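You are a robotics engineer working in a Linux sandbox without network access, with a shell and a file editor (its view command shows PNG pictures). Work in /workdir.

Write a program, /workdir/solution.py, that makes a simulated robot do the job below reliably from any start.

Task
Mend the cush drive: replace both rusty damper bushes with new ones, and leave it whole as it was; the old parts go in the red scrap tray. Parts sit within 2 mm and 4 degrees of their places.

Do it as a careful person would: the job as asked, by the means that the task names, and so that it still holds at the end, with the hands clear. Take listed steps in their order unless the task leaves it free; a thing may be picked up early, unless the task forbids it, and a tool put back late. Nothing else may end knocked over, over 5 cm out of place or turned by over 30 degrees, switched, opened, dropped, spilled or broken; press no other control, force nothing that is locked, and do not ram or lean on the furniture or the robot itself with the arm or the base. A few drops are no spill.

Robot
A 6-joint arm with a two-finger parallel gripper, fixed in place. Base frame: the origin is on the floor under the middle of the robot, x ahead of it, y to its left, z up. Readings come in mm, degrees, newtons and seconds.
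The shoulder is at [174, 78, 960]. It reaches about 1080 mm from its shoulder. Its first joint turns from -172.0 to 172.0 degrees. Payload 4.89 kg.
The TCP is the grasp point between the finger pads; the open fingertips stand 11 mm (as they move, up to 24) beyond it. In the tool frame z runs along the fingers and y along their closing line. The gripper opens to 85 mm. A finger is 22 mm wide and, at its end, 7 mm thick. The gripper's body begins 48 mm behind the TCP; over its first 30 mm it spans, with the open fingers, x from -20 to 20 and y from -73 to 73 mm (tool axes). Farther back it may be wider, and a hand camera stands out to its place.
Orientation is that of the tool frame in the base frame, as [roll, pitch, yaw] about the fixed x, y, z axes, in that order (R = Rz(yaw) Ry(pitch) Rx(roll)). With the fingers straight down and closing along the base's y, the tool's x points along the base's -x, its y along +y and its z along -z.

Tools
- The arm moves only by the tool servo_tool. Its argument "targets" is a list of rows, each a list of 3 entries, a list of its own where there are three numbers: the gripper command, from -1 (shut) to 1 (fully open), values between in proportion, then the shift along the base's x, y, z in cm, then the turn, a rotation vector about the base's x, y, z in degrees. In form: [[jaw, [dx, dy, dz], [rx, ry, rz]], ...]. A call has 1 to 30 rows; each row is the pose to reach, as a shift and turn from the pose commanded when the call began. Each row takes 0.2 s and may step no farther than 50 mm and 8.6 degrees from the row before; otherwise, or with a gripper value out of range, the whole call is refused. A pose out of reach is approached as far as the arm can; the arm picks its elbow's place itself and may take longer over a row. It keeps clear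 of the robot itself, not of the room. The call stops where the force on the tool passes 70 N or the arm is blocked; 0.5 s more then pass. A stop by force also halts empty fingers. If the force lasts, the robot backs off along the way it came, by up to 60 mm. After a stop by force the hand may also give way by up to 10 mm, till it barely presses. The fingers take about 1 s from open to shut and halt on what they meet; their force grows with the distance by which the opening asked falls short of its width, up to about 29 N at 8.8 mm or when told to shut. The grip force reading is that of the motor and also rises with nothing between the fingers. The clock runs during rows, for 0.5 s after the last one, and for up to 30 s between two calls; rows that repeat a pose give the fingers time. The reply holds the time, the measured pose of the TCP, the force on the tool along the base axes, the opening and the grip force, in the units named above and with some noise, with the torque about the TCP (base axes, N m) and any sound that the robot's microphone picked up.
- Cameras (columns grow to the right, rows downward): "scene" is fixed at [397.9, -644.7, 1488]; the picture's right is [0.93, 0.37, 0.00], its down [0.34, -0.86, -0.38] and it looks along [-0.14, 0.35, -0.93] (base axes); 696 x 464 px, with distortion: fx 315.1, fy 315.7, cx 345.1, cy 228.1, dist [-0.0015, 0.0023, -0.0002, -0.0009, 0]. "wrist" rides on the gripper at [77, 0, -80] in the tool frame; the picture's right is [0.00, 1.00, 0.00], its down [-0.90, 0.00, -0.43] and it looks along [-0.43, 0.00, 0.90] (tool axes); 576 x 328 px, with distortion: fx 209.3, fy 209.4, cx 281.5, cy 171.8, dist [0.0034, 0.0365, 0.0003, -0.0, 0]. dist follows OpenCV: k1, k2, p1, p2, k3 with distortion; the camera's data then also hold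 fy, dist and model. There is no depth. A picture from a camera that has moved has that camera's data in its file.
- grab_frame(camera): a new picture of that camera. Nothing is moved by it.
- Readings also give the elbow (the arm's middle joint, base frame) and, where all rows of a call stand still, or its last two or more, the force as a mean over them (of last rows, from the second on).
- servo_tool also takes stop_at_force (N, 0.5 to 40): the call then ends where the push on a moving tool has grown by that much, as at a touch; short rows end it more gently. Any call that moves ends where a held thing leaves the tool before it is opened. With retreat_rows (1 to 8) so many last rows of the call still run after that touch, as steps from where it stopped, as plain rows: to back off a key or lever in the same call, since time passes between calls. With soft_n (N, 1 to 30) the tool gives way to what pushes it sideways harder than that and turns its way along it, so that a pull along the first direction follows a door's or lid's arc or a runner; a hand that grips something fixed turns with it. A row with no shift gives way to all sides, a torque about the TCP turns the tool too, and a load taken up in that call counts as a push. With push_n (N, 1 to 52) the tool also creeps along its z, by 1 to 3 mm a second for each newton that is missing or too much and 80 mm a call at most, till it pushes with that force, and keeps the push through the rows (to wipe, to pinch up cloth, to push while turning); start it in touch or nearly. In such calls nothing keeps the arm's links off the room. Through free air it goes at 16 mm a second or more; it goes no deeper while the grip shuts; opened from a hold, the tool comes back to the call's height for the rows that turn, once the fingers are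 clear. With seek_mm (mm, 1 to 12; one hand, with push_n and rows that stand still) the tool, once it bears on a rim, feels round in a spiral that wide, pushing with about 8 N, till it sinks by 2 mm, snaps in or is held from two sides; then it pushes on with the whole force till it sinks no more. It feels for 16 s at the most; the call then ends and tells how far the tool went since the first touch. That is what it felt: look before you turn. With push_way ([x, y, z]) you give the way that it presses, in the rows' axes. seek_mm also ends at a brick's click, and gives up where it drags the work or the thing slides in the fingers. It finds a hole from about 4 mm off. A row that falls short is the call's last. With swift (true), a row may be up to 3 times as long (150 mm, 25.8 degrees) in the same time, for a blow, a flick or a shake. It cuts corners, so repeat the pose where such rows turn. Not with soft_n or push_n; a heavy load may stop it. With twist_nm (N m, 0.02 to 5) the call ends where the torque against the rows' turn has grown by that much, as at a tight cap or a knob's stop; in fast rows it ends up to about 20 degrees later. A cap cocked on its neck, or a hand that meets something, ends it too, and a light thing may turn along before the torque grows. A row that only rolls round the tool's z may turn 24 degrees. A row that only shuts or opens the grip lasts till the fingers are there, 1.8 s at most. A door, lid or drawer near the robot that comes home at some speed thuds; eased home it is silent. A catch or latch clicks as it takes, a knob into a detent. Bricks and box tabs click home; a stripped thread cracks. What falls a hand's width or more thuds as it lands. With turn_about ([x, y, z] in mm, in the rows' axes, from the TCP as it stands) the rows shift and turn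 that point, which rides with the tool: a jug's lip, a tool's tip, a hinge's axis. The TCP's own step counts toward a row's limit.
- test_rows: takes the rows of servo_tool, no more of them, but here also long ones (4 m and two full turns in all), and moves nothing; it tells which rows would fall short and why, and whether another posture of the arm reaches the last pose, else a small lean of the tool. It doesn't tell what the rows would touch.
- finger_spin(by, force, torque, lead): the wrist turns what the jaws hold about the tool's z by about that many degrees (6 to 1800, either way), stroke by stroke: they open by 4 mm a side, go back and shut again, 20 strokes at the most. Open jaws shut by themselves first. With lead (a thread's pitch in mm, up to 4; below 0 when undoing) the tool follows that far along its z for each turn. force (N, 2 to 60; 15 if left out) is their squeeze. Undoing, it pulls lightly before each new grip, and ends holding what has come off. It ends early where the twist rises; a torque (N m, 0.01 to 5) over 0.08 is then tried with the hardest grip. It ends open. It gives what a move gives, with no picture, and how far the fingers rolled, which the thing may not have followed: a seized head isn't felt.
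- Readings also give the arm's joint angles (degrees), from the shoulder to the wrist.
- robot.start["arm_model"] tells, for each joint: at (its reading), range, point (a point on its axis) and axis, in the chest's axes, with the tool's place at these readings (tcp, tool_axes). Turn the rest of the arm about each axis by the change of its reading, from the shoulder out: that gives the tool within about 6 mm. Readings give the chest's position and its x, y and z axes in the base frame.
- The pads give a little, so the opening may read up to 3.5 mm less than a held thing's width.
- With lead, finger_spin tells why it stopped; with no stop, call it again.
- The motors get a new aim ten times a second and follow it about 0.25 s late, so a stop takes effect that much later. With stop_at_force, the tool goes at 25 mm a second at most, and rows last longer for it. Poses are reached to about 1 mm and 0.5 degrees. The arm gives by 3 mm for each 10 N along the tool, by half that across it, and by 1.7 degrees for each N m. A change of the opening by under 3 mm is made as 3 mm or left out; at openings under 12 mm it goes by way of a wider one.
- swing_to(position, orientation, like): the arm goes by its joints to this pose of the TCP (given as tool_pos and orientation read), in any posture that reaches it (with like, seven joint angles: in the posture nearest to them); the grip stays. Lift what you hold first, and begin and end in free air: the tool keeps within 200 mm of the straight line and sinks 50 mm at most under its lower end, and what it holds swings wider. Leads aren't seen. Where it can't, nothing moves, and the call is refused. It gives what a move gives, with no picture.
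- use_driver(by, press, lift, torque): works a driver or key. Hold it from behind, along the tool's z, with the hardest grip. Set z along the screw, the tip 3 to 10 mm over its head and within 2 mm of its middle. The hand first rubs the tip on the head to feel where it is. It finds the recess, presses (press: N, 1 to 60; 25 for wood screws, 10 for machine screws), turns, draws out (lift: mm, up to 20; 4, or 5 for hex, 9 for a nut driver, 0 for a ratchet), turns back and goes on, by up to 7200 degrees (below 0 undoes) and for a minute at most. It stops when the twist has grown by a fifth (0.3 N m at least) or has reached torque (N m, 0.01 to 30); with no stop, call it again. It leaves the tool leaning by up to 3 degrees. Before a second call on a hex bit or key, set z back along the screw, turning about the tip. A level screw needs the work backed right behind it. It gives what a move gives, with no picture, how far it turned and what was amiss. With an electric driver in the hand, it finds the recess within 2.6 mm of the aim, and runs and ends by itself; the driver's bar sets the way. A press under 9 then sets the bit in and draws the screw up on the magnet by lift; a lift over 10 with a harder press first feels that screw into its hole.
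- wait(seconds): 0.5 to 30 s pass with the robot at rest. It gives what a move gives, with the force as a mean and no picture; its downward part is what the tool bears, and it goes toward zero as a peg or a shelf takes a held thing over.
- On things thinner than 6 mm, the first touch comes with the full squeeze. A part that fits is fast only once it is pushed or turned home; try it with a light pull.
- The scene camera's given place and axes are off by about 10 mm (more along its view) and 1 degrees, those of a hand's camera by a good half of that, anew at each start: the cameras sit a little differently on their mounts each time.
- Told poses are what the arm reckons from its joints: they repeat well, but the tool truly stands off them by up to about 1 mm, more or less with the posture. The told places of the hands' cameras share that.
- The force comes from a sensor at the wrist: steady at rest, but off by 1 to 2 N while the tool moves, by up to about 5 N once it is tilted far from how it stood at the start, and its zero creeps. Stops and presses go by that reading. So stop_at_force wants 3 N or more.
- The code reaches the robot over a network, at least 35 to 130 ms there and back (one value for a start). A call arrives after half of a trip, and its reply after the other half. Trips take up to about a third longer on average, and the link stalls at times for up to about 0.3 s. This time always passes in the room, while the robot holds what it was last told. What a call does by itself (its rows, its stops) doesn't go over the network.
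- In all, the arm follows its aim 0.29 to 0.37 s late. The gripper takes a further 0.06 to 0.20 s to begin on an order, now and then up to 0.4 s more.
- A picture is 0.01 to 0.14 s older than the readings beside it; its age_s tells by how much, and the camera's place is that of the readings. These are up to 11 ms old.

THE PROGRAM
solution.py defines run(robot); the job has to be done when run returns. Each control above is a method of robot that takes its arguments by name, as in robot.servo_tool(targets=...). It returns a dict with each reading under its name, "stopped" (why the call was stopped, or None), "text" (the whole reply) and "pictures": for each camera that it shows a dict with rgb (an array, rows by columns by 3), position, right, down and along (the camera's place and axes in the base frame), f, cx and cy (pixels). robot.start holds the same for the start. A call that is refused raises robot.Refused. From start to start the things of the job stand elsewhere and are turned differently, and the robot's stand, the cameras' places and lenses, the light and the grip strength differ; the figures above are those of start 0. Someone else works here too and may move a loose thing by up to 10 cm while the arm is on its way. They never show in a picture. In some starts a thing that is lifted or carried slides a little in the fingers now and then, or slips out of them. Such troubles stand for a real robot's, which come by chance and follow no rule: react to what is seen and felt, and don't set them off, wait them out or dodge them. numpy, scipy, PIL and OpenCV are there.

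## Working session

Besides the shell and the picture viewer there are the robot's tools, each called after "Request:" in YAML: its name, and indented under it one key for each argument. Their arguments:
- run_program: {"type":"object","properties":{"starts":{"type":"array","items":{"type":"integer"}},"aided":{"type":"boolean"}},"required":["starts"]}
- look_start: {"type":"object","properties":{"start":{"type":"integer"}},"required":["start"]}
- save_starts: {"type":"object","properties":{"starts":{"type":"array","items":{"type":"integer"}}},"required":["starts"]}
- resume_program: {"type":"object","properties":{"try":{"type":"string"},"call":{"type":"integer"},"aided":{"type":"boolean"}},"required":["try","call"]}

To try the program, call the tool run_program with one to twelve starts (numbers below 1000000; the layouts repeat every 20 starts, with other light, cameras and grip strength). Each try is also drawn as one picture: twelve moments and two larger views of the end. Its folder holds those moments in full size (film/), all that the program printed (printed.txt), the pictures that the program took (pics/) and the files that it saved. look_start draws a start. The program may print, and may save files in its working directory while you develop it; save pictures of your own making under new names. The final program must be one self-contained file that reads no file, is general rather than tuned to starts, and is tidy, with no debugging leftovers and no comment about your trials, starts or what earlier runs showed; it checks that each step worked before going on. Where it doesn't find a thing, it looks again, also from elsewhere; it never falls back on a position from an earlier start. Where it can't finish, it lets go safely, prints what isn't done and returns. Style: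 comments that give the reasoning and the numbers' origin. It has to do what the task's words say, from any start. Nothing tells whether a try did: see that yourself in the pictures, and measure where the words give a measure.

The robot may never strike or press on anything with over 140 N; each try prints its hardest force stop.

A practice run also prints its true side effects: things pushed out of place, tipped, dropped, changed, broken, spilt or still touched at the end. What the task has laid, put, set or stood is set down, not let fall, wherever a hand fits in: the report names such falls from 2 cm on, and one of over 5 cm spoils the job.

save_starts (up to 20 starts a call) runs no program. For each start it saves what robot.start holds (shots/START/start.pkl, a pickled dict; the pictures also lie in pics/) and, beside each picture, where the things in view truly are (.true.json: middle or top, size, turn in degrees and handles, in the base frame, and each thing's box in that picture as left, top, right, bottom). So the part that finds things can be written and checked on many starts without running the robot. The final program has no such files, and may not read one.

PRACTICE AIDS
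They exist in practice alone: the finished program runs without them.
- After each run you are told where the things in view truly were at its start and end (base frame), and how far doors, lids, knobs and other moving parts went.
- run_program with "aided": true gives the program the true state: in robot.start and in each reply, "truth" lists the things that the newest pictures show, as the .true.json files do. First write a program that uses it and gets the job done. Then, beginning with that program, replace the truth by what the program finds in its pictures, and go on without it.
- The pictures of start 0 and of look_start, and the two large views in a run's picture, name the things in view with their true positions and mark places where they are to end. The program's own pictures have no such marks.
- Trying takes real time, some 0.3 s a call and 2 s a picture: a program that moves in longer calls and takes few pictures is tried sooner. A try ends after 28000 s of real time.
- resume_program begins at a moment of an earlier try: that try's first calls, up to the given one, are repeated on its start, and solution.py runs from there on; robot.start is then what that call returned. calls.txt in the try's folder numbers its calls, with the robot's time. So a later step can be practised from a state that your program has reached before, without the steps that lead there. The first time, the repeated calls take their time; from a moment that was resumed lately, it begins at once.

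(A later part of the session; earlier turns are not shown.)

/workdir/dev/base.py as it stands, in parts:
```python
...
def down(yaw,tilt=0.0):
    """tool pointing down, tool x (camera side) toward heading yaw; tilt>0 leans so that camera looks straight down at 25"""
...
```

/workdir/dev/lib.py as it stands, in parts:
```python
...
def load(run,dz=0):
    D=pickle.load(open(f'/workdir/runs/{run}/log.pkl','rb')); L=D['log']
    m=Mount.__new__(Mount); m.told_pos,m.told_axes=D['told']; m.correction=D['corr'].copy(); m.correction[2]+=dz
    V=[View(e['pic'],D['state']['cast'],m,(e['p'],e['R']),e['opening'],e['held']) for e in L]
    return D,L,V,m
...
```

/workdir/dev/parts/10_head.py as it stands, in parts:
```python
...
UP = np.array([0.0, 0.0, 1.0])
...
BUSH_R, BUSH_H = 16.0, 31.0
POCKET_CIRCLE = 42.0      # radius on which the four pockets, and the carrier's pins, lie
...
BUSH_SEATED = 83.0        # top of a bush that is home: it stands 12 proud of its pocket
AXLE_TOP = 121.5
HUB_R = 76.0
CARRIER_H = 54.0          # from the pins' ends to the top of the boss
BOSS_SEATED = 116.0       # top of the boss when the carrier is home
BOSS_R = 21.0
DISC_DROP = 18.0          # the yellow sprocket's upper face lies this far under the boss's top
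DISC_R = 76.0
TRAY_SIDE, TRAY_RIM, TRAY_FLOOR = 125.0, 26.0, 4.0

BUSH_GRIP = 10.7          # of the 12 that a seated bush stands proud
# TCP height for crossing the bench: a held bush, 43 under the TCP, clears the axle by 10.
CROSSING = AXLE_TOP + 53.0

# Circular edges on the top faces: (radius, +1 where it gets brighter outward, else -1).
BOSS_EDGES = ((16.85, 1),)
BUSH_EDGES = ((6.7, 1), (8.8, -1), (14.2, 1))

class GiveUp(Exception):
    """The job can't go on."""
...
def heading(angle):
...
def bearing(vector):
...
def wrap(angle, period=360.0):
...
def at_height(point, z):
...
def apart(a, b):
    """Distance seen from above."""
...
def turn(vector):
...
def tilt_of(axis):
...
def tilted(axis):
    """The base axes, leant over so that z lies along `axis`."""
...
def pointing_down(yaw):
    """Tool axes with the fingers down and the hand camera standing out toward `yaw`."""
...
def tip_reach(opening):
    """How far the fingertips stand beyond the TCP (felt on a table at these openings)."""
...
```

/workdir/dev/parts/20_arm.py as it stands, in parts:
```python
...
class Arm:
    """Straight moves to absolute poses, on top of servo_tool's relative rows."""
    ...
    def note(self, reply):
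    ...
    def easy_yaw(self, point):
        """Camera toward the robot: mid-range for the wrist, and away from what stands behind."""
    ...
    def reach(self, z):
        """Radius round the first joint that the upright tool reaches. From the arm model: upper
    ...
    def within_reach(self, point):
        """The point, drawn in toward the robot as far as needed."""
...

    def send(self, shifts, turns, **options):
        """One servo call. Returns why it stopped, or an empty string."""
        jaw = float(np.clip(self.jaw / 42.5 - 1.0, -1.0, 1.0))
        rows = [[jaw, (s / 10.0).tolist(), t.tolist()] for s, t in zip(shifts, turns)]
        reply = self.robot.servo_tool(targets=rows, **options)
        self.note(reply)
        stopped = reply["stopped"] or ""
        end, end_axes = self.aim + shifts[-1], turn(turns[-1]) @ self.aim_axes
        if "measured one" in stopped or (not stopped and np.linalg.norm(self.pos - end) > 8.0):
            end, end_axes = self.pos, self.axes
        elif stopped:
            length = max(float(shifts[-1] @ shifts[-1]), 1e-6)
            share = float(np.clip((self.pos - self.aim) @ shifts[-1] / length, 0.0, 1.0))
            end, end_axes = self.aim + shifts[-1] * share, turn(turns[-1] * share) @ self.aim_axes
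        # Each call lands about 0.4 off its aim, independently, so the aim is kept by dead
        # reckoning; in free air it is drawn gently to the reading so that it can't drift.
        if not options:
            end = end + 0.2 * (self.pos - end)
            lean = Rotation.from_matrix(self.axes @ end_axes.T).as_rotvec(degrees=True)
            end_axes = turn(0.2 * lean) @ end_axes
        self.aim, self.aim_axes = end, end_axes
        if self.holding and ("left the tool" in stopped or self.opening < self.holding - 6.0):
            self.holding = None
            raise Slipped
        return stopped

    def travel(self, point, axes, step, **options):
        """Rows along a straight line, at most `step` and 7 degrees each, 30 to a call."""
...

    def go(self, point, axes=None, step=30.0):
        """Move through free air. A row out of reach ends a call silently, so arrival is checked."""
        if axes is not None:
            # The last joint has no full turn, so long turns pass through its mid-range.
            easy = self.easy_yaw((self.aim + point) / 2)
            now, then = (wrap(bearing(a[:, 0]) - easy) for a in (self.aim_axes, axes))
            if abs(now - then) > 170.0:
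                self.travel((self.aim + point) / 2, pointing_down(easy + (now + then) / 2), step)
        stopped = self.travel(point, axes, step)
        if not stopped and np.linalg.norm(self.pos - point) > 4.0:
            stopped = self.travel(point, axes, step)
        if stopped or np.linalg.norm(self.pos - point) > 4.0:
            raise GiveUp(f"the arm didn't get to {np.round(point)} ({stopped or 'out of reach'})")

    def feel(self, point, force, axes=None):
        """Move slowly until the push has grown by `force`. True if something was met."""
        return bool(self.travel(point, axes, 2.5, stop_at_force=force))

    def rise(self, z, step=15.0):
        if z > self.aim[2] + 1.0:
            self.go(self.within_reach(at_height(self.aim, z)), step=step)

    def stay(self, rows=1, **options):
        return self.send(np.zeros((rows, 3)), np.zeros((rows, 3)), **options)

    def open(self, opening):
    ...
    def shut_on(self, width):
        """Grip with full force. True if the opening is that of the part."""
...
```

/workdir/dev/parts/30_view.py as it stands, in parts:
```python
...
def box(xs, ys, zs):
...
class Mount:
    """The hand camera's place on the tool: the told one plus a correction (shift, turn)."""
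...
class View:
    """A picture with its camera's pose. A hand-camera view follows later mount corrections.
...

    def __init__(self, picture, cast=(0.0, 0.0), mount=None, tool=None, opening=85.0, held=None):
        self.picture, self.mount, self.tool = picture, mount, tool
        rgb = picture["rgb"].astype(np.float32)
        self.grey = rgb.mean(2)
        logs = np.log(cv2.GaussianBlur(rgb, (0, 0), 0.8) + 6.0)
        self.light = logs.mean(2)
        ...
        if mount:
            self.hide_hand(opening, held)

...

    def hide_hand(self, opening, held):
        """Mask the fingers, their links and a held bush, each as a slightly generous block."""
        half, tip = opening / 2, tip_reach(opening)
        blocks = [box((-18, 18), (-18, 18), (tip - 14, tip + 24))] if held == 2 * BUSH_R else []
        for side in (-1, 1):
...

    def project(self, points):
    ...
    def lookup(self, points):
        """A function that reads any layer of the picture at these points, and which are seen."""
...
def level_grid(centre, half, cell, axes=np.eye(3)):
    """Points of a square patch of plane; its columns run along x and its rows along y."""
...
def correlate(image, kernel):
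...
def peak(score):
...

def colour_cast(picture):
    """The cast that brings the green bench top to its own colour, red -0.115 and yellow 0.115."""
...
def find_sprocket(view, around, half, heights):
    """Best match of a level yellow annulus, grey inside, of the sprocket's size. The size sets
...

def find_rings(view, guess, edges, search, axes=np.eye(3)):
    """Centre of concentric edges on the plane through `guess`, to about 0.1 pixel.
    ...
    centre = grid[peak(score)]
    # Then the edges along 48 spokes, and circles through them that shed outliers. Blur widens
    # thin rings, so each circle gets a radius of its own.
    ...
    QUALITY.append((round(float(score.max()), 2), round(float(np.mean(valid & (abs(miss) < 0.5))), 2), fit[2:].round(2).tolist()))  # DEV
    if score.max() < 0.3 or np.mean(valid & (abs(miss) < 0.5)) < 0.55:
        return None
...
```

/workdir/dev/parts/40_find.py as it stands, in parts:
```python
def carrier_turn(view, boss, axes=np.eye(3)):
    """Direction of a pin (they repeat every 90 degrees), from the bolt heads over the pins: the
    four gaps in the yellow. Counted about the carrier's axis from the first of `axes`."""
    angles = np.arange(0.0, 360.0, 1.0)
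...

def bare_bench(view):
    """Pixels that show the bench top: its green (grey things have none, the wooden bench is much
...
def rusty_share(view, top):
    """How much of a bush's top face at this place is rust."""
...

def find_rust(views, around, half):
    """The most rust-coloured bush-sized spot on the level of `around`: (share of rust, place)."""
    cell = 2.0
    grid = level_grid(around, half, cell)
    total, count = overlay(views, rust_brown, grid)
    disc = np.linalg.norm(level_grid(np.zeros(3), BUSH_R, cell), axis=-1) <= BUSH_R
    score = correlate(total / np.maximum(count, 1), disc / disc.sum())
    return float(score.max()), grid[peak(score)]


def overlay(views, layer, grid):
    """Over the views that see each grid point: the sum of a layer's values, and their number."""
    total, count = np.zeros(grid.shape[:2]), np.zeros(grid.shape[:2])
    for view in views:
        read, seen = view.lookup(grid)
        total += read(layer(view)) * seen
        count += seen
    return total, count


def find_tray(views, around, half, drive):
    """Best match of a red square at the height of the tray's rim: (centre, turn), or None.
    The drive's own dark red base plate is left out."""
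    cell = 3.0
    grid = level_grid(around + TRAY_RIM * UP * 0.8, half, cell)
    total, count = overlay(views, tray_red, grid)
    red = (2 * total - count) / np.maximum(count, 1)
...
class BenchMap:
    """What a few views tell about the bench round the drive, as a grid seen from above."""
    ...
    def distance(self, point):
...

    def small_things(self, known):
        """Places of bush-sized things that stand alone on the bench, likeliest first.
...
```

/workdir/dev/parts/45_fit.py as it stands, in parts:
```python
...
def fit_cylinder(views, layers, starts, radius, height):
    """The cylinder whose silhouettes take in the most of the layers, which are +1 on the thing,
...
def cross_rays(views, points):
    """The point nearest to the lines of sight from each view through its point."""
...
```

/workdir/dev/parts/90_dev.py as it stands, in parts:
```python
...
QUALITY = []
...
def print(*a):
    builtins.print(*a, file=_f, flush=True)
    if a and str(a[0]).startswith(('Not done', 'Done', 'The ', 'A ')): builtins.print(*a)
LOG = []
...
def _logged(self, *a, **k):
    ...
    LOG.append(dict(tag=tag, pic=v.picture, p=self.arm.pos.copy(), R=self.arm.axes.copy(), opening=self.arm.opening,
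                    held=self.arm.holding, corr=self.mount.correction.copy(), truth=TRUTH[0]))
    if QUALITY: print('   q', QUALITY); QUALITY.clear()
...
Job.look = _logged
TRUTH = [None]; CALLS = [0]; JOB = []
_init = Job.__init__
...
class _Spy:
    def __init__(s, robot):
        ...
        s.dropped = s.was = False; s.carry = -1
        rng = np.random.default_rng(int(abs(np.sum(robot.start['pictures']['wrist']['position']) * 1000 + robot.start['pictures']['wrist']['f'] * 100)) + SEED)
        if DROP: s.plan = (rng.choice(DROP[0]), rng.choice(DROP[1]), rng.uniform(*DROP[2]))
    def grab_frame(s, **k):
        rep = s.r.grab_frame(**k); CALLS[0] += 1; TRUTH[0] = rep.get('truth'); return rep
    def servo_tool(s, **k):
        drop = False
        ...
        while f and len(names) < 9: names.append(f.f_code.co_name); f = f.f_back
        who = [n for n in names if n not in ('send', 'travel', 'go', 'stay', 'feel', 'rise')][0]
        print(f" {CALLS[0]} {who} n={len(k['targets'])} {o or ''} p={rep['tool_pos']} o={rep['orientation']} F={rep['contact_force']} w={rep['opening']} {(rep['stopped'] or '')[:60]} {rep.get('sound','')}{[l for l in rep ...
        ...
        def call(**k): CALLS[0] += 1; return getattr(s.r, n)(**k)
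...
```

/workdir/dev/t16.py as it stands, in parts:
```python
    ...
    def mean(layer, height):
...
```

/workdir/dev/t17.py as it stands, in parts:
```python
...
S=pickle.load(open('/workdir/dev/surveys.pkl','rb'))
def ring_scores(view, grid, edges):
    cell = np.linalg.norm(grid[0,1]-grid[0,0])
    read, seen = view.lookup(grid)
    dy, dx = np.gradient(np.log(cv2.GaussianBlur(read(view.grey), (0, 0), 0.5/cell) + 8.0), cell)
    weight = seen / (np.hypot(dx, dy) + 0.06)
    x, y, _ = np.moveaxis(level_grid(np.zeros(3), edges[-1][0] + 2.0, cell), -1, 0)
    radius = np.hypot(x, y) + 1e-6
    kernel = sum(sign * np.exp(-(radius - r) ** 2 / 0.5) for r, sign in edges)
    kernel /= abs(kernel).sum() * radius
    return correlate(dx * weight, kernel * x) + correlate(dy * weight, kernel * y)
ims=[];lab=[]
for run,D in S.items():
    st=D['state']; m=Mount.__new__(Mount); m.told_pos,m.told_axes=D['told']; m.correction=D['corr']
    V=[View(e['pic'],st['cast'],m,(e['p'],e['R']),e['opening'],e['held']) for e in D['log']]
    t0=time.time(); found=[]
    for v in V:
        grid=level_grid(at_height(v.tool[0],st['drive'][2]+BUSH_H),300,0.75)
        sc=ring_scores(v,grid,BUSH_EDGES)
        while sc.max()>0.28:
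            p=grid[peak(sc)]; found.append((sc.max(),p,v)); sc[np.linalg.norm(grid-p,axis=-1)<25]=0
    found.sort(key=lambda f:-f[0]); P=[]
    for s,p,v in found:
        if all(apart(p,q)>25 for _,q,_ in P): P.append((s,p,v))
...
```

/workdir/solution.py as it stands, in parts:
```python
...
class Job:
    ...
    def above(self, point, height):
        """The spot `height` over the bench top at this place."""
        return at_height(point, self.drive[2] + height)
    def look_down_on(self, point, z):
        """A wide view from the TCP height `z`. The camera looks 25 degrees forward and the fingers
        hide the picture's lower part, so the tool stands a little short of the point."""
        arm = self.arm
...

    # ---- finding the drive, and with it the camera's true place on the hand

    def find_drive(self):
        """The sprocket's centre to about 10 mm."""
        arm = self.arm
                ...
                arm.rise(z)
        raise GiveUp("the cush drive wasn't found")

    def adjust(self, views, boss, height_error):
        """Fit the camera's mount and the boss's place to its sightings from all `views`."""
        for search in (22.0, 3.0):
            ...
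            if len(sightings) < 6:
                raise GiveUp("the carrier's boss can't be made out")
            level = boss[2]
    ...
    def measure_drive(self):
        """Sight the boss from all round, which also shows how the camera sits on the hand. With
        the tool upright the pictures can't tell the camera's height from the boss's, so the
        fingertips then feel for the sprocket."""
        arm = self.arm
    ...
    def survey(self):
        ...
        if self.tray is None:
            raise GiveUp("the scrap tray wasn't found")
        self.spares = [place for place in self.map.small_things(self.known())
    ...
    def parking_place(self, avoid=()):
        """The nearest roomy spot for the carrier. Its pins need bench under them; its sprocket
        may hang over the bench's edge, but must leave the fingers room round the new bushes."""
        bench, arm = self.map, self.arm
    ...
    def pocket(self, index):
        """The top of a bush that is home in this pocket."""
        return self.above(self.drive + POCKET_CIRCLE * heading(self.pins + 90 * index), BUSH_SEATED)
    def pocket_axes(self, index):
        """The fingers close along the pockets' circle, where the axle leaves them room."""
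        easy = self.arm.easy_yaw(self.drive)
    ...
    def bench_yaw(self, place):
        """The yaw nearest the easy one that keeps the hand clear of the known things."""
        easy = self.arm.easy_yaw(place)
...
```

```bash
cd /workdir && cp -r dev/parts dev/parts_v1 && python3 - <<'E'
def sub(path, old, new):
    s=open(path).read(); assert s.count(old)==1,(path,old,s.count(old)); open(path,'w').write(s.replace(old,new))
def between(path,a,b,new):
    s=open(path).read(); i=s.index(a); j=s.index(b,i) if b else len(s); open(path,'w').write(s[:i]+new+s[j:])
H='dev/parts/10_head.py'
between(H,"BUSH_GRIP = 10.7","# Circular edges",'''BUSH_GRIP = 10.7          # of the 12 that a seated bush stands proud
# TCP height for crossing the bench: the pins of the held carrier then clear the axle by 14, which
# allows for its sliding down in the fingers.
CROSSING = AXLE_TOP + CARRIER_H + 18.0
OVERVIEW = 300.0          # TCP height for wide views; the standing leaflets reach to about 270

''')
A='dev/parts/20_arm.py'
sub(A,'''        if "measured one" in stopped or (not stopped and np.linalg.norm(self.pos - end) > 8.0):
''','''        if "measured one" in stopped or "out of reach" in reply["text"] or "seek_mm" in options:
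''')
between(A,"    def send(self","        self.note(reply)\n        stopped",'''    def rows(self, shifts, turns):
        jaw = float(np.clip(self.jaw / 42.5 - 1.0, -1.0, 1.0))
        return [[jaw, (s / 10.0).tolist(), t.tolist()] for s, t in zip(shifts, turns)]

    def can_reach(self, point):
        rows = self.rows([point - self.aim], [np.zeros(3)])
        return "fall short" not in self.robot.test_rows(targets=rows)["text"]

    def send(self, shifts, turns, **options):
        """One servo call. Returns why it stopped, or an empty string."""
        reply = self.robot.servo_tool(targets=self.rows(shifts, turns), **options)
''')
between(A,"    def go(self","    def feel(",'''    def approach(self, point, axes=None, step=30.0):
        """Move through free air as far as the arm can. True if it got there."""
        if axes is not None:
            # The last joint has no full turn, so long turns pass through its mid-range.
            easy = self.easy_yaw((self.aim + point) / 2)
            now, then = (wrap(bearing(a[:, 0]) - easy) for a in (self.aim_axes, axes))
            if abs(now - then) > 170.0:
                self.approach((self.aim + point) / 2, pointing_down(easy + (now + then) / 2), step)
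        for _ in range(2):
            stopped = self.travel(point, axes, step)
            if stopped:
                raise GiveUp(f"the arm was stopped on its way: {stopped}")
            if np.linalg.norm(self.pos - point) < 4.0:
                return True
        # A row that falls short ends the call, so the turn is finished on the spot.
        self.aim = self.pos
        self.travel(self.pos, axes, step)
        return False

    def go(self, point, axes=None, step=30.0):
        if not self.approach(point, axes, step):
            raise GiveUp(f"the arm can't reach {np.round(point)}")

''')
between(A,"    def rise(","    def stay(",'''    def rise(self, z, step=10.0):
        """Straight up to `z`. Close in and far round, the elbow would meet the robot's own mast;
        the hand then edges outward, where it doesn't."""
        for _ in range(4):
            if self.aim[2] > z - 3.0 or self.approach(self.within_reach(at_height(self.aim, z)),
                                                      step=step):
                return
            self.approach(self.aim + 25.0 * heading(bearing(self.aim - self.base)))
        raise GiveUp("the arm can't rise clear")

''')
V='dev/parts/30_view.py'
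sub(V,"opening=85.0, held=None):","opening=85.0, laden=False):")
sub(V,"self.hide_hand(opening, held)","self.hide_hand(opening, laden)")
sub(V,"def hide_hand(self, opening, held):","def hide_hand(self, opening, laden):")
sub(V,"if held == 2 * BUSH_R else []","if laden else []")
sub(V,'''def colour_cast(picture):''','''def peaks(score, grid, least, spacing):
    """(score, point) of each maximum over `least`, the highest first."""
    score, found = score.copy(), []
    while score.max() > least:
        found.append((float(score.max()), grid[peak(score)]))
        score[np.linalg.norm(grid - found[-1][1], axis=-1) < spacing] = least
    return found


def colour_cast(picture):''')
between(V,"def find_rings(","    # Then the edges along",'''def ring_scores(view, grid, edges):
    """For each grid point, the share of gradients round it that point the way they would on these
    edges, whatever their strength. The true centre scores 0.45 to 0.85, other things under 0.4."""
    cell = np.linalg.norm(grid[0, 1] - grid[0, 0])
    read, seen = view.lookup(grid)
    smooth = cv2.GaussianBlur(read(view.grey), (0, 0), 0.5 / cell)
    dy, dx = np.gradient(np.log(smooth + 8.0), cell)
    weight = seen / (np.hypot(dx, dy) + 0.06)
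    x, y, _ = np.moveaxis(level_grid(np.zeros(3), edges[-1][0] + 2.0, cell), -1, 0)
    radius = np.hypot(x, y) + 1e-6
    kernel = sum(sign * np.exp(-(radius - r) ** 2 / 0.5) for r, sign in edges)
    kernel /= abs(kernel).sum() * radius
    return correlate(dx * weight, kernel * x) + correlate(dy * weight, kernel * y)


def find_rings(view, guess, edges, search, axis=UP):
    """Centre of concentric edges on the plane through `guess`, to about 0.1 pixel, or None."""
    axes = tilted(axis)
    grid = level_grid(guess, search + edges[-1][0] + 2.0, 0.5, axes)
    score = ring_scores(view, grid, edges) * (np.linalg.norm(grid - guess, axis=-1) <= search)
    centre = grid[peak(score)]
''')
sub(V,"    # Then the edges along 48 spokes,","    # Refined by the edges along 48 spokes,")
between(V,"    if score.max() < 0.3 or",None,'''    return centre if score.max() > 0.38 and np.mean(valid & (abs(miss) < 0.5)) > 0.5 else None


''')
F='dev/parts/40_find.py'
between(F,"def find_rust(","def overlay(",'''def find_rust(views, around, half):
    """Bush-sized rust-coloured spots on the level of `around`."""
    cell = 2.0
    grid = level_grid(around, half, cell)
    total, count = overlay(views, rust_brown, grid)
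    disc = np.linalg.norm(level_grid(np.zeros(3), BUSH_R, cell), axis=-1) <= BUSH_R
    score = correlate(total / np.maximum(count, 1), disc / disc.sum())
    QUALITY.append(('rust', [round(s, 2) for s, _ in peaks(score, grid, 0.2, 28)]))  # DEV
    return [place for _, place in peaks(score, grid, 0.45, 28)]


def find_bushes(views, z):
    """Tops of sound bushes at the height `z`, the clearest first."""
    found = []
    for view in views:
        grid = level_grid(at_height(view.tool[0], z), 300, 0.75)
        found += peaks(ring_scores(view, grid, BUSH_EDGES), grid, 0.4, 25)
    tops = []
    for _, top in sorted(found, key=lambda pair: -pair[0]):
        if all(apart(top, other) > 25 for other in tops):
            tops.append(top)
            QUALITY.append(('bush', top.round().tolist(), round(_, 2)))  # DEV
    return tops


''')
between(F,"    def small_things(",None,'''    def holds(self, cells, point):
        return bool(cells[peak(-self.distance(point))])


''')
sub(F,"def carrier_turn(view, boss, axes=np.eye(3)):","def carrier_turn(views, boss):")
between(F,"    four gaps in the yellow.","def bare_bench",'''    four gaps in the yellow."""
    angles = np.arange(0.0, 360.0, 1.0)
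    spokes = np.array([heading(a) for a in angles])
    radii = POCKET_CIRCLE + np.arange(-5.0, 5.1, 1.0)
    grey = np.zeros(len(angles))
    for view in views:
        read, seen = view.lookup(boss - (DISC_DROP - 2.0) * UP + spokes[:, None] * radii[:, None])
        grey += (np.clip((0.5 - read(view.yellow)) / 0.3, 0, 1) * seen).mean(1)
    return float(np.degrees(np.angle(grey @ np.exp(4j * np.radians(angles)))) / 4)


''')
sub('dev/lib.py',"e['opening'],e['held'])","e['opening'],e.get('laden',e['held']==32))")
E
cat >> dev/parts/45_fit.py <<'E'
def fit_carrier(views, sprocket):
    """The top of the carrier's boss and its axis, from three views round the sprocket, or None.
    The sprocket's outline gives the tilt to about 3 degrees, so less than 6 counts as level."""
    layers = [np.clip((view.yellow - 0.42) / 0.15, -1, 1) * view.clear for view in views]
    _, centre, axis = fit_cylinder(views, layers, [(sprocket, UP)], DISC_R - 4.0, 6.0)
    boss = centre + (DISC_DROP + 5.0) * axis
    QUALITY.append(('fit', round(_, 2), boss.round(1).tolist(), round(tilt_of(axis), 1)))  # DEV
    if tilt_of(axis) < 6.0:
        axis = UP
    for search in (12.0, 3.0):
        rings = [(view, find_rings(view, boss, BOSS_EDGES, search, axis)) for view in views]
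        rings = [(view, ring) for view, ring in rings if ring is not None]
        if len(rings) < 2:
            return None
        boss = cross_rays(*zip(*rings))
    return boss, axis


E
cat > dev/parts/50_job.py <<'E'
# ---------------------------------------------------------------------------------- the job

def square_reach(square, points):
    """How far out from the middle of a square (centre, turn) points lie, along its sides."""
    centre, angle = square
    offset = points - centre
    return np.maximum(abs(offset @ heading(angle)), abs(offset @ heading(angle + 90)))


class Job:
    def __init__(self, robot):
        self.robot, self.arm = robot, Arm(robot)
        wrist = robot.start["pictures"]["wrist"]
        self.mount = Mount(wrist, self.arm.pos, self.arm.axes)
        self.cast = colour_cast(wrist)
        self.drive = None         # the axle's foot, at the height of the bench top
        self.pins = None          # direction of the first pocket
        self.map = None
        self.stops = []           # places from above which the whole bench is seen
        self.tray = None          # its centre and turn
        self.spares = []          # where new bushes were last seen
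        self.carrier = None       # top of the boss while the carrier lies on the bench
        self.held = None          # top of the held part, in the tool's axes
        self.source = None        # where that top was, and the tool's axes, when it was gripped

    # ---- getting about, and looking

    def above(self, point, height):
        """The spot `height` over the bench top at this place."""
        return at_height(point, self.drive[2] + height)

    def cross_to(self, point, axes):
        """Up, across and only then down, to the crossing height over `point`."""
        arm = self.arm
        z = max(self.drive[2] + CROSSING, point[2] + 60.0)
        arm.rise(z)
        if arm.aim[2] > z + 10.0:
            arm.approach(arm.within_reach(at_height(point, arm.aim[2])), axes)
        arm.approach(arm.within_reach(at_height(point, z)), axes, 20.0 if arm.holding else 30.0)

    def look(self, laden=False):
        arm = self.arm
        picture = self.robot.grab_frame(camera="wrist")["pictures"]["wrist"]
        return View(picture, self.cast, self.mount, (arm.pos, arm.axes), arm.opening, laden)

    def look_down_on(self, point, z, spin=0.0):
        """A wide view from the TCP height `z`. The camera looks 25 degrees forward and the fingers
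        hide the picture's lower part, so the tool stands a little short of the point."""
        arm = self.arm
        yaw = arm.easy_yaw(point) + spin
        arm.rise(z, 30.0)
        arm.open(85)
        stand = arm.within_reach(at_height(point + 40 * heading(yaw), z))
        arm.approach(stand, pointing_down(yaw), 45.0)
        return self.look()

    def look_round(self, point):
        """Three views from different sides, to place something of unknown height."""
        views = []
        for spin in (-70, 0, 70):
            self.cross_to(point + 50 * UP, pointing_down(self.arm.easy_yaw(point) + spin))
            self.arm.open(85)
            views.append(self.look())
        return views

    # ---- finding the drive, and with it the camera's true place on the hand

    def find_drive(self):
        """The sprocket's centre to about 10 mm."""
        arm = self.arm
        heights = arm.base[2] + np.arange(-260.0, 20.0, 20.0)
        scene = self.robot.start["pictures"]["scene"]
        contrast, seen = find_sprocket(View(scene, colour_cast(scene)), arm.base, 1000, heights)
        # If the fixed camera doesn't show it, the hand looks round the robot.
        start = bearing(arm.pos - arm.base)
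        sweep = sorted(range(-120, 121, 40), key=lambda angle: abs(angle - start))
        guesses = [seen] if contrast > 0.25 else []
        guesses += [arm.base + 620 * heading(angle) for angle in sweep]
        for guess in guesses:
            # The leaflets on the benches reach to about 50 over the shoulder; the tips stay above.
            picture = self.look_down_on(guess, arm.base[2] + 100.0).picture
            self.cast = colour_cast(picture)
            view = View(picture, self.cast, self.mount, (arm.pos, arm.axes))
            contrast, seen = find_sprocket(view, guess, 350, heights)
            if contrast > 0.25:
                view = self.look_down_on(seen, seen[2] + 200)
                contrast, seen = find_sprocket(view, seen, 150, seen[2] + np.arange(-45, 46, 5))
                if contrast > 0.25:
                    return seen
        raise GiveUp("the cush drive wasn't found")

    def adjust(self, views, boss, height_error):
        """Fit the camera's mount and the boss's place to its sightings from all `views`."""
        for search in (22.0, 3.0):
            rings = [(view, find_rings(view, boss, BOSS_EDGES, search)) for view in views]
            sightings = [(view, view.project(ring)) for view, ring in rings if ring is not None]
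            if len(sightings) < 6:
                return None
            level = boss[2]

            def misses(x):
                # Weights: 0.2 pixel a sighting; the mount is told to about 5 mm and 0.6 degrees.
                self.mount.correction = x[:6]
                off = [(view.project(x[6:]) - pixel) / 0.2 for view, pixel in sightings]
                return np.concatenate(off + [x[:3] / 5, x[3:6] / 0.6, [(x[8] - level) / height_error]])

            fit = least_squares(misses, np.concatenate([self.mount.correction, boss]),
                                loss="soft_l1", f_scale=2.0)
            self.mount.correction, boss = fit.x[:6], fit.x[6:]
            print('adjust', len(sightings), fit.x.round(2).tolist(), np.std(fit.fun[:-7]).round(2))  # DEV
        return boss

    def measure_drive(self):
        """Sight the boss from all round, which also shows how the camera sits on the hand. With
        the tool upright the pictures can't tell the camera's height from the boss's, so the
        fingertips then feel for the sprocket."""
        arm = self.arm
        for _ in range(2):
            boss, views = self.find_drive() + DISC_DROP * UP, []
            for spin, back, side, up in ((0, 0, 0, 120), (-80, 0, -50, 95), (-80, 0, 0, 55),
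                                         (0, -60, 0, 60), (80, 0, 0, 55), (80, 0, 50, 95),
                                         (40, 10, 0, 110), (0, 0, 0, 50)):
                axes = pointing_down(arm.easy_yaw(boss) + spin)
                arm.approach(arm.within_reach(boss + axes @ [back, side, -up]), axes)
                views.append(self.look())
                if len(views) == 1:
                    heights = boss[2] - DISC_DROP + np.arange(-21, 22, 3)
                    boss = find_sprocket(views[0], boss, 120, heights)[1] + DISC_DROP * UP
            boss = self.adjust(views, boss, 30.0)
            if boss is None:
                continue
            self.pins = carrier_turn(views, boss)
            felt = self.touch_carrier(boss, self.carrier_axes(boss, UP, self.pins), 25.0)
            arm.rise(arm.aim[2] + 45)
            if felt is not None:
                self.mount.correction[2] -= felt - boss[2]
                boss = self.adjust(views, at_height(boss, felt), 0.1)
                if boss is not None:
                    self.drive = boss - BOSS_SEATED * UP
                    return
        raise GiveUp("the carrier's boss can't be made out")

    # ---- the bench

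    def sweep(self, spin):
        """Views from above, going on to wherever most of the bench is still far from one."""
        arm = self.arm
        views, self.stops = [], [self.drive]
        disc = np.linalg.norm(level_grid(np.zeros(3), 150, BenchMap.CELL), axis=-1) < 150
        while len(views) < min(len(self.stops), 7):
            views.append(self.look_down_on(self.stops[-1], self.drive[2] + OVERVIEW, spin))
            bench = BenchMap(views, self.drive)
            wanted = ((bench.room(~(bench.free & bench.top)) < 20) & (bench.distance(self.drive) < 540)
                      & (bench.distance(arm.base) < arm.reach(self.drive[2] + 60)))
            for stop in self.stops:
                wanted &= bench.distance(stop) > 150
            gain = correlate(wanted, disc / disc.sum()) * wanted
            if gain.max() > 0.15:
                self.stops.append(bench.grid[peak(gain)])
        return views

    def survey(self, spares_wanted):
        """Map the bench and find the tray and the new bushes, from other sides too if need be."""
        views = []
        for spin in (0, 80, -80):
            views += self.sweep(spin)
            bench = BenchMap(views, self.drive)
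            self.tray = find_tray(views, self.drive, 620, self.drive)
            self.spares = [top for top in find_bushes(views, self.drive[2] + BUSH_H)
                           if bench.holds(bench.top, top) and self.may_be_spare(top)]
            if self.tray and len(self.spares) >= spares_wanted:
                break
        self.map = self.map or bench
        if not self.tray:
            raise GiveUp("the scrap tray wasn't found")

    def may_be_spare(self, top):
        """Within reach, and not a ring on the drive or the carrier."""
        arm = self.arm
        return (apart(top, arm.base) < arm.reach(top[2] + 36) + 10 and apart(top, self.drive) > HUB_R
                and (self.carrier is None or apart(top, self.carrier) > DISC_R))

    def parking_place(self, avoid):
        """The nearest roomy spot for the carrier. Its pins need bench under them; its sprocket
        may hang over the bench's edge, but must leave the fingers room round the new bushes."""
        bench, arm = self.map, self.arm
        taken = bench.top & ~bench.free
        taken |= square_reach(self.tray, bench.grid) < TRAY_SIDE / 2 + 6
        taken |= square_reach((self.drive, self.pins + 45), bench.grid) < HUB_R + 4
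        room = np.minimum(bench.room(~taken) - DISC_R, bench.room(bench.top) - POCKET_CIRCLE - 22)
        for place in self.spares + avoid:
            room = np.minimum(room, bench.distance(place) - DISC_R - BUSH_R - 12)
        out = bench.distance(arm.base)
        room[out > arm.reach(self.drive[2] + CROSSING) - 5] = -1e3
        # Beyond the drive stand the leaflets, so going farther out costs extra.
        score = (np.minimum(room, 25.0) + 20.0 * np.minimum(room - 3.0, 0.0)
                 - bench.distance(self.drive) / 25.0
                 - np.maximum(out - apart(self.drive, arm.base) - 60, 0) / 8.0)
        # Parallax makes things look wider on the map than they are: 10 of overlap is still room.
        score[room < -10.0] = -1e4
        for _, place in peaks(score, bench.grid, -1e3, 20.0, 25):
            # A little to spare, because at its very limit the arm may or may not get there.
            beyond = place + 10.0 * heading(bearing(place - self.drive))
            if arm.can_reach(self.above(beyond, CROSSING)):
                print('park', place.round(), room[peak(-bench.distance(place))].round())  # DEV
                return place
        raise GiveUp("there is no room for the carrier on the bench")

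    # ---- gripping and setting down

    def close_on(self, top, width, edges=None, axis=UP):
        """With the fingers round its place: grip the part if it is still there, and note how it
        sits in the hand. Where it has rings, they are looked for before and after."""
        arm = self.arm
        opening = arm.jaw

        def sight():
            return find_rings(self.look(), top, edges, 4.0, axis) if edges else top

        if sight() is not None and arm.shut_on(width):
            seen = sight()
            if seen is not None:
                self.held, self.source = arm.axes.T @ (seen - arm.pos), (seen, arm.aim_axes)
                return True
        arm.open(opening)
        return False

    def lower(self, top, axes, force):
        """Carry the held part over to where its top belongs, and lower it till it bears.
        Returns how far the hand stands too high: by an obstacle, or by the part's having slid."""
        arm = self.arm
        seat = top - axes @ self.held
        self.cross_to(seat, axes)
        arm.go(seat + 55 * UP, axes, 15.0)
        arm.feel(seat - 8 * UP, force)
        print('lower', (arm.pos - seat).round(1))  # DEV
        return arm.pos[2] - seat[2]

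    def insert(self, top, axes, slide):
        """Push the held part home with 15 N. If it stops higher than a slide within the grip can
        explain, it stands on a rim, and the hand feels round for the hole. True if it went in."""
        arm = self.arm
        if self.lower(top, axes, 15.0) > slide:
            arm.stay(3, push_n=12, seek_mm=5)
            arm.feel(at_height(arm.aim, (top - axes @ self.held)[2] - 4), 15.0)
        return arm.pos[2] - (top - axes @ self.held)[2] <= slide

    def let_go(self):
        arm = self.arm
        arm.open(arm.opening + 14)
        arm.rise(self.drive[2] + CROSSING)

    def put_back(self):
        self.lower(*self.source, 8.0)
        self.let_go()

    # ---- the carrier

    def carrier_axes(self, boss, axis, pins):
        """The easiest yaw at which the fingers come down between the bolt heads; if the carrier
        leans, the one at which they meet its sprocket at the same height."""
        easy = self.arm.easy_yaw(boss)
        if tilt_of(axis):
            return pointing_down(easy + wrap(bearing(axis) - easy, 180.0))
        return pointing_down(easy + wrap(pins + 45 - easy, 90.0))

    def touch_carrier(self, boss, axes, doubt):
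        """Touch the sprocket on both sides of the boss. Returns the height of the boss's top."""
        arm = self.arm
        touch = boss + (tip_reach(55) - DISC_DROP) * UP
        arm.open(55)
        arm.go(touch + (doubt + 25) * UP, axes)
        if arm.feel(touch - doubt * UP, 4.0):
            return arm.pos[2] - tip_reach(arm.opening) + DISC_DROP
        return None

    def locate_carrier(self, around):
        """The carrier as it lies now: the top of its boss, its axis and the direction of a pin."""
        heights = self.drive[2] + np.arange(30.0, 141.0, 10.0)
        for place in [around, around] + self.stops:
            view = self.look_down_on(place, self.drive[2] + OVERVIEW)
            contrast, sprocket = find_sprocket(view, place, 320, heights)
            if contrast > 0.25:
                views = self.look_round(sprocket)
                pose = fit_carrier(views, sprocket)
                if pose:
                    # Of the four alike pins, the one nearest to where the first one was.
                    pins = self.pins + wrap(carrier_turn(views, pose[0]) - self.pins, 90.0)
                    print('carrier', (pose[0] - self.drive).round(1), tilt_of(pose[1]), pins - self.pins)  # DEV
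                    return (*pose, pins)
        raise GiveUp("the carrier wasn't found with its boss upward")

    def grip_carrier(self, boss, axis, pins):
        arm = self.arm
        middle = boss - DISC_DROP / 2 * (axis - UP)
        axes = self.carrier_axes(boss, axis, pins)
        self.cross_to(middle, axes)
        felt = self.touch_carrier(middle, axes, 8.0)
        # A touch as high as the boss's top means that it is no longer between the fingers.
        if felt is None or felt > boss[2] + 12.0:
            return False
        # As they shut, the tips reach on by 2.
        arm.go(arm.aim + 2.0 * UP)
        return self.close_on(boss if tilt_of(axis) else at_height(boss, felt), 2 * BOSS_R, BOSS_EDGES, axis)

    def park_carrier(self):
        """Set the held carrier on the bench; elsewhere, if it meets something on the way down."""
        arm, avoid = self.arm, []
        arm.rise(self.drive[2] + CROSSING, 8.0)
        for _ in range(3):
            place = self.parking_place(avoid)
            if self.lower(self.above(place, CARRIER_H), arm.aim_axes, 10.0) < 26.0:
                self.let_go()
                return
            avoid.append(place)
        raise GiveUp("the carrier can't be set down on the bench")

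    def take_off_carrier(self):
        pose = (self.above(self.drive, BOSS_SEATED), UP, self.pins)
        for _ in range(6):
            parked = False
            try:
                if self.grip_carrier(*pose):
                    self.park_carrier()
                    parked = True
            except Slipped:
                self.let_go()
            boss, axis, _ = pose = self.locate_carrier(self.arm.aim)
            if parked and not tilt_of(axis) and boss[2] - self.drive[2] < CARRIER_H + 10.0:
                self.carrier = boss
                return
        raise GiveUp("the carrier wouldn't stay in the fingers")

    def carrier_is_home(self, boss, axis, pins):
        """Within half of what the task allows, the height by touch, after a press if it is proud."""
        arm = self.arm
        seat = self.above(self.drive, BOSS_SEATED)
        if tilt_of(axis) or apart(boss, seat) > 1.5 or abs(pins - self.pins) > 3 or boss[2] > seat[2] + 15:
            return False
        axes = self.carrier_axes(seat, UP, pins)
        self.cross_to(seat, axes)
        felt = self.touch_carrier(seat, axes, 5.0)
        if felt is not None and felt > seat[2] + 1.0:
            arm.feel(arm.aim - 20 * UP, 25.0)
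            felt = self.touch_carrier(seat, axes, 5.0)
        arm.rise(self.drive[2] + CROSSING)
        print('felt', None if felt is None else felt - seat[2])  # DEV
        return felt is not None and abs(felt - seat[2]) < 1.2

    def put_on_carrier(self):
        arm = self.arm
        pose = self.locate_carrier(self.carrier)
        for _ in range(6):
            boss, axis, pins = pose
            try:
                if self.grip_carrier(*pose):
                    arm.rise(self.drive[2] + CROSSING, 8.0)
                    axes = turn((self.pins - pins) * UP) @ arm.aim_axes
                    # The fingers hold 18 of the boss; the pins would stand on the bushes 21 high.
                    if not tilt_of(axis) and self.insert(self.above(self.drive, BOSS_SEATED), axes, 17.0):
                        self.let_go()
                    else:
                        self.park_carrier()
            except Slipped:
                self.let_go()
            pose = self.locate_carrier(arm.aim)
            if self.carrier_is_home(*pose):
                return
        raise GiveUp("the carrier wouldn't go home")

    # ---- the bushes

    def pocket(self, index):
        """The top of a bush that is home in this pocket."""
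        return self.above(self.drive + POCKET_CIRCLE * heading(self.pins + 90 * index), BUSH_SEATED)

    def pocket_axes(self, index):
        """The fingers close along the pockets' circle, where the axle leaves them room."""
        easy = self.arm.easy_yaw(self.drive)
        return pointing_down(easy + wrap(self.pins + 90 * index - easy, 180.0))

    def inspect(self):
        """What each pocket holds. The camera stands nearly over the axle, which then hides none."""
        arm = self.arm
        axes = pointing_down(arm.easy_yaw(self.drive))
        self.cross_to(self.drive - 50 * axes[:, 0], axes)
        arm.open(85)
        view = self.look()
        states = ["rusty" if rusty_share(view, top) > 0.4
                  else "empty" if find_rings(view, top, BUSH_EDGES, 3.0) is None else "sound"
                  for top in map(self.pocket, range(4))]
        print(states)  # DEV
        return states

    def grip_bush(self, top, axes, edges=None):
        arm = self.arm
        arm.open(48)
        arm.go(top + 36 * UP, axes)
        met = arm.feel(top + (tip_reach(2 * BUSH_R) - BUSH_GRIP) * UP, 5.0)
        return not met and self.close_on(top, 2 * BUSH_R, edges)

    def look_in_tray(self):
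        """Find the tray afresh. Returns the places of the rusty bushes in it."""
        arm = self.arm
        for spin in (0, 70, -70):
            centre = self.tray[0]
            axes = pointing_down(arm.easy_yaw(centre) + spin)
            self.cross_to(centre - 20 * axes[:, 0], axes)
            view = self.look(laden=bool(arm.holding))
            tray = find_tray([view], centre, 200, self.drive)
            if tray:
                self.tray = tray
                spots = find_rust([view], self.above(tray[0], TRAY_FLOOR + BUSH_H - 3), 90)
                return [spot for spot in spots if square_reach(tray, spot) < TRAY_SIDE / 2 - 8]
        raise GiveUp("the scrap tray is no longer found")

    def scrap(self):
        """Stand the held bush in the tray, away from what is in it already."""
        arm = self.arm
        for _ in range(3):
            inside = self.look_in_tray()
            centre = self.tray[0]
            easy = arm.easy_yaw(centre)
            away = bearing(centre - inside[0]) if inside else easy + 180
            top = self.above(centre + 24 * heading(away), TRAY_FLOOR + BUSH_H)
            # It can have slid by the depth of the grip; on the rim it would stand 22 high.
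            if self.lower(top, pointing_down(easy + wrap(away - easy, 180.0)), 4.0) < 16.0:
                self.let_go()
                return
        raise GiveUp("the old bush can't be set down in the tray")

    def bench_yaw(self, place):
        """The yaw nearest the easy one that keeps the hand clear of the known things."""
        easy = self.arm.easy_yaw(place)
        # Posts as (place, radius, height); the tray counts as a ring of posts along its rim.
        posts = [(self.drive, HUB_R + 4, BUSH_SEATED), (self.drive, 8.0, AXLE_TOP),
                 (self.carrier, DISC_R, CARRIER_H - DISC_DROP), (self.carrier, BOSS_R, CARRIER_H)]
        posts += [(other, BUSH_R, BUSH_H) for other in self.spares if apart(other, place) > 25]
        centre, angle = self.tray
        for side in range(0, 360, 90):
            posts += [(centre + TRAY_SIDE / 2 * heading(angle + side) + t * heading(angle + side + 90),
                       3.0, TRAY_RIM) for t in range(-60, 61, 15)]
        # The hand's outline, heights from the bench: tips, knuckles, body and camera.
        hand = np.vstack([box((-11, 11), (-33, 33), (18,)), box((-14, 14), (-45, 45), (50,)),
                          box((-20, 20), (-73, 73), (80,)), box((60, 100), (-25, 25), (100,))])

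        def merit(yaw):
            points = place + hand[:, :1] * heading(yaw) + hand[:, 1:2] * heading(yaw + 90)
            gap = min(max(apart(point, at) - radius, z - height)
                      for point, z in zip(points, hand[:, 2]) for at, radius, height in posts)
            return min(gap, 15.0) - abs(yaw - easy) / 30

        return max(easy + np.arange(-120, 121, 15), key=merit)

    def take_spare(self):
        """Grip the first of the new bushes. It may have been moved, so it is sought afresh, first
        widely and then from close by. One that isn't found is struck from the list."""
        arm = self.arm
        for _ in range(4):
            last = self.spares.pop(0)
            self.cross_to(last, pointing_down(arm.easy_yaw(last)))
            arm.open(85)
            tops = [top for top in find_bushes([self.look()], last[2])
                    if apart(top, last) < 150 and self.may_be_spare(top)]
            if not tops:
                return False
            top = min(tops, key=lambda top: apart(top, last))
            self.spares = [top] + [other for other in self.spares if apart(other, top) > 25]
            axes = pointing_down(self.bench_yaw(top))
            self.cross_to(top, axes)
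            arm.approach(arm.within_reach(top + 60 * UP))
            top = find_rings(self.look(), top, BUSH_EDGES, 8.0)
            if top is not None and self.grip_bush(top, axes, BUSH_EDGES):
                return True
        return False

    def press_bush(self, index):
        """Press on the bush's top with the fingertips. True if it then stands at its height."""
        arm = self.arm
        top = self.pocket(index)
        touch = top + tip_reach(20) * UP
        arm.go(touch + 25 * UP)
        arm.open(20)
        arm.feel(touch - 6 * UP, 15.0)
        arm.go(arm.aim + 8 * UP)
        met = arm.feel(touch - 4 * UP, 4.0)
        print('pressed', met, arm.pos[2] - touch[2])  # DEV
        return met and abs(arm.pos[2] - touch[2]) < 1.5

    def fit(self, index):
        """Put the held bush into an empty pocket."""
        arm = self.arm
        # The fingers hold 11 of the bush; on the pocket's rim it would stand 19 high.
        if not self.insert(self.pocket(index), self.pocket_axes(index), 13.0):
            self.put_back()
            return
        self.spares.pop(0)
        arm.open(46)
        if not self.press_bush(index):
            raise GiveUp("a new bush won't go home")

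    def swap_bushes(self):
        arm = self.arm
        states = self.inspect()
        old = 4 - states.count("sound")
        for _ in range(16):
            try:
                if "rusty" in states:
                    index = states.index("rusty")
                    self.cross_to(self.pocket(index), self.pocket_axes(index))
                    if self.grip_bush(self.pocket(index), self.pocket_axes(index)):
                        self.scrap()
                elif len(self.look_in_tray()) < old:
                    raise GiveUp("an old bush is missing")
                elif "empty" in states:
                    if not self.spares:
                        self.survey(1)
                    if not self.spares:
                        raise GiveUp("no new bush was found")
                    if self.take_spare():
                        self.fit(states.index("empty"))
                else:
                    return
            except Slipped:
                self.let_go()
            states = self.inspect()
        raise GiveUp("the bushes kept going amiss")


def run(robot):
    job = Job(robot)
    steps = [("finding the drive", job.measure_drive),
             ("finding the tray and the new bushes", lambda: job.survey(2)),
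             ("taking off the sprocket carrier", job.take_off_carrier),
             ("changing the bushes", job.swap_bushes),
             ("putting the carrier back on", job.put_on_carrier)]
    try:
        while steps:
            steps[0][1]()
            steps.pop(0)
        print("Done: both bushes are changed and the carrier is home.")
    except (GiveUp, robot.Refused) as why:
        print(f"Not done: {', '.join(name for name, _ in steps)}; {why}.")
        if job.arm.holding:
            job.put_back()
E
python3 - <<'E'
p='/workdir/dev/parts/30_view.py'; s=open(p).read()
s=s.replace("def peaks(score, grid, least, spacing):","def peaks(score, grid, least, spacing, most=8):").replace("    while score.max() > least:\n        found","    while score.max() > least and len(found) < most:\n        found")
open(p,'w').write(s)
p='/workdir/dev/parts/90_dev.py'; s=open(p).read()
import re
s=re.sub(r"DROP = \(.*","DROP = None",s,1)
s=s.replace("held=self.arm.holding,","held=self.arm.holding, laden=bool(k.get('laden')),")
s=s.replace("('send', 'travel', 'go', 'stay', 'feel', 'rise')","('send', 'travel', 'go', 'approach', 'stay', 'feel', 'rise')")
s=s.replace("        return rep\n    def __getattr__","        if 'left the tool' in (rep['stopped'] or ''): builtins.print('SLIP', who, JOB[0].arm.holding, 'call', CALLS[0], (np.array(rep['tool_pos']) - JOB[0].drive).round(), 'from', (JOB[0].source[0] - JOB[0].drive).round())\n        CLOCK[0] = rep['clock']\n        return rep\n    def __getattr__")
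s=s.replace("TRUTH = [None];","CLOCK = [0]; TRUTH = [None];")
s=s.replace("startswith(('Not done', 'Done', 'The ', 'A ')): builtins.print(*a)","startswith(('Not done', 'Done')): builtins.print(str(a[0])[:4] if a[0][0] == 'D' else a[0], CLOCK[0])")
open(p,'w').write(s)
E
dev/build.sh
```

```text
1248 ../solution.py<stdin>:6: DeprecationWarning: 'count' is passed as positional argument
```

Request:
run_program:
  starts: [9,20,26,15]
  aided: true

```text
start 9: the program ran to its end; ended at 345 s after 197 calls; force stops 0; side effects: none; picture: runs/015_start9/film.png
truly, at the start (base frame, mm): damper bush middle [793.0, 16.0, 755.0], turned 118.0 degrees; damper bush middle [830.0, -202.0, 755.0], turned -159.0 degrees; sprocket carrier middle [635.0, 210.0, 829.0], turned -90.0 degrees; cush scrap top [595.0, 36.0, 744.0], turned 94.0 degrees; red scrap tray middle [595.0, 36.0, 753.0], turned 94.0 degrees
truly, at the end (base frame, mm): sprocket carrier middle [635.0, 210.0, 829.0], turned -90.0 degrees; rusty damper bush middle [569.0, 34.0, 759.0], turned -40.0 degrees; rusty damper bush middle [617.0, 37.0, 759.0], turned -41.0 degrees; cush scrap top [595.0, 36.0, 744.0], turned 94.0 degrees; red scrap tray middle [595.0, 36.0, 753.0], turned 94.0 degrees; steel plate middle [568.0, 418.0, 750.0], turned -69.0 degrees; pressure plate middle [712.0, 418.0, 760.0], turned -80.0 degrees; plate rest middle [640.0, 488.0, 744.0], turned -90.0 degrees; cush drive leaflet middle [952.0, 114.0, 873.0], turned -88.0 degrees; steel plate middle [568.0, 558.0, 750.0], turned -83.0 degrees; steel plate middle [712.0, 558.0, 750.0], turned -55.0 degrees
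Done 344.5

start 20: the program ran to its end; ended at 390 s after 235 calls; force stops 0; side effects: none; picture: runs/015_start20/film.png
truly, at the start (base frame, mm): damper bush middle [167.0, -772.0, 755.0], turned 7.0 degrees; damper bush middle [90.0, -671.0, 755.0], turned -130.0 degrees; damper bush middle [281.0, -655.0, 807.0], turned -180.0 degrees; sprocket carrier middle [310.0, -685.0, 829.0], turned -180.0 degrees; rusty damper bush middle [281.0, -715.0, 807.0], turned -180.0 degrees; cush scrap top [-20.0, -795.0, 744.0], turned -19.0 degrees; red scrap tray middle [-20.0, -795.0, 753.0], turned -19.0 degrees; cush drive leaflet middle [157.0, -1021.0, 873.0], turned 175.0 degrees
truly, at the end (base frame, mm): sprocket carrier middle [310.0, -685.0, 829.0], turned 180.0 degrees; rusty damper bush middle [-18.0, -770.0, 759.0], turned -140.0 degrees; rusty damper bush middle [-22.0, -817.0, 759.0], turned -141.0 degrees; cush scrap top [-20.0, -795.0, 744.0], turned -19.0 degrees; steel plate middle [518.0, -618.0, 750.0], turned -159.0 degrees; pressure plate middle [518.0, -762.0, 760.0], turned -170.0 degrees; plate rest middle [588.0, -690.0, 744.0], turned -180.0 degrees; cush drive leaflet middle [157.0, -1021.0, 873.0], turned 175.0 degrees; red scrap tray middle [-20.0, -795.0, 753.0], turned -19.0 degrees; steel plate middle [658.0, -618.0, 750.0], turned -173.0 degrees; steel plate middle [658.0, -762.0, 750.0], turned -145.0 degrees
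SLIP cross_to 42.0 call 60 [-142.   52.  194.] from [ -0.   0. 116.]
Done 390.3

start 26: the program ran to its end; ended at 353 s after 197 calls; force stops 0; side effects: none; picture: runs/015_start26/film.png
truly, at the start (base frame, mm): damper bush middle [283.0, 500.0, 755.0], turned -175.0 degrees; damper bush middle [639.0, 526.0, 755.0], turned 54.0 degrees; sprocket carrier middle [195.0, 633.0, 829.0], turned -45.0 degrees; cush scrap top [471.0, 424.0, 744.0], turned -46.0 degrees; red scrap tray middle [471.0, 424.0, 753.0], turned -46.0 degrees
truly, at the end (base frame, mm): sprocket carrier middle [195.0, 633.0, 829.0], turned -45.0 degrees; rusty damper bush middle [487.0, 440.0, 759.0], turned 1.0 degrees; rusty damper bush middle [454.0, 405.0, 759.0], turned 3.0 degrees; cush scrap top [471.0, 424.0, 744.0], turned -46.0 degrees; steel plate middle [0.0, 733.0, 750.0], turned -24.0 degrees; pressure plate middle [102.0, 834.0, 760.0], turned -35.0 degrees; cush drive leaflet middle [465.0, 796.0, 873.0], turned -34.0 degrees; plate rest middle [1.0, 833.0, 744.0], turned -45.0 degrees; red scrap tray middle [471.0, 424.0, 753.0], turned -46.0 degrees; steel plate middle [-99.0, 832.0, 750.0], turned -38.0 degrees; steel plate middle [3.0, 933.0, 750.0], turned -10.0 degrees
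Done 352.7

start 15: the program ran to its end; ended at 217 s after 125 calls; force stops 0; side effects: cush bush is still touched; picture: runs/015_start15/film.png
truly, at the start (base frame, mm): damper bush middle [639.0, -77.0, 755.0], turned 114.0 degrees; damper bush middle [645.0, 47.0, 755.0], turned -138.0 degrees; damper bush middle [505.0, 180.0, 807.0], turned -90.0 degrees; sprocket carrier middle [535.0, 210.0, 829.0], turned -90.0 degrees; cush scrap top [498.0, -4.0, 744.0], turned 121.0 degrees; red scrap tray middle [498.0, -4.0, 753.0], turned 121.0 degrees; cush drive leaflet middle [878.0, 46.0, 873.0], turned -97.0 degrees
truly, at the end (base frame, mm): damper bush middle [563.0, 182.0, 821.0], turned 76.0 degrees; damper bush middle [565.0, 240.0, 807.0], turned -90.0 degrees; damper bush middle [645.0, 47.0, 755.0], turned -138.0 degrees; damper bush middle [505.0, 180.0, 807.0], turned -90.0 degrees; sprocket carrier middle [712.0, 237.0, 767.0], turned -90.0 degrees; rusty damper bush middle [520.0, -6.0, 759.0], turned -46.0 degrees; rusty damper bush middle [472.0, -6.0, 759.0], turned -45.0 degrees; cush scrap top [498.0, -4.0, 744.0], turned 121.0 degrees; red scrap tray middle [498.0, -4.0, 753.0], turned 121.0 degrees; pressure plate middle [612.0, 418.0, 760.0], turned -80.0 degrees; steel plate middle [468.0, 418.0, 750.0], turned -69.0 degrees; plate rest middle [540.0, 488.0, 744.0], turned -90.0 degrees; cush drive leaflet middle [878.0, 46.0, 873.0], turned -97.0 degrees
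Not done: changing the bushes, putting the carrier back on; a new bush won't go home. 216.8
```

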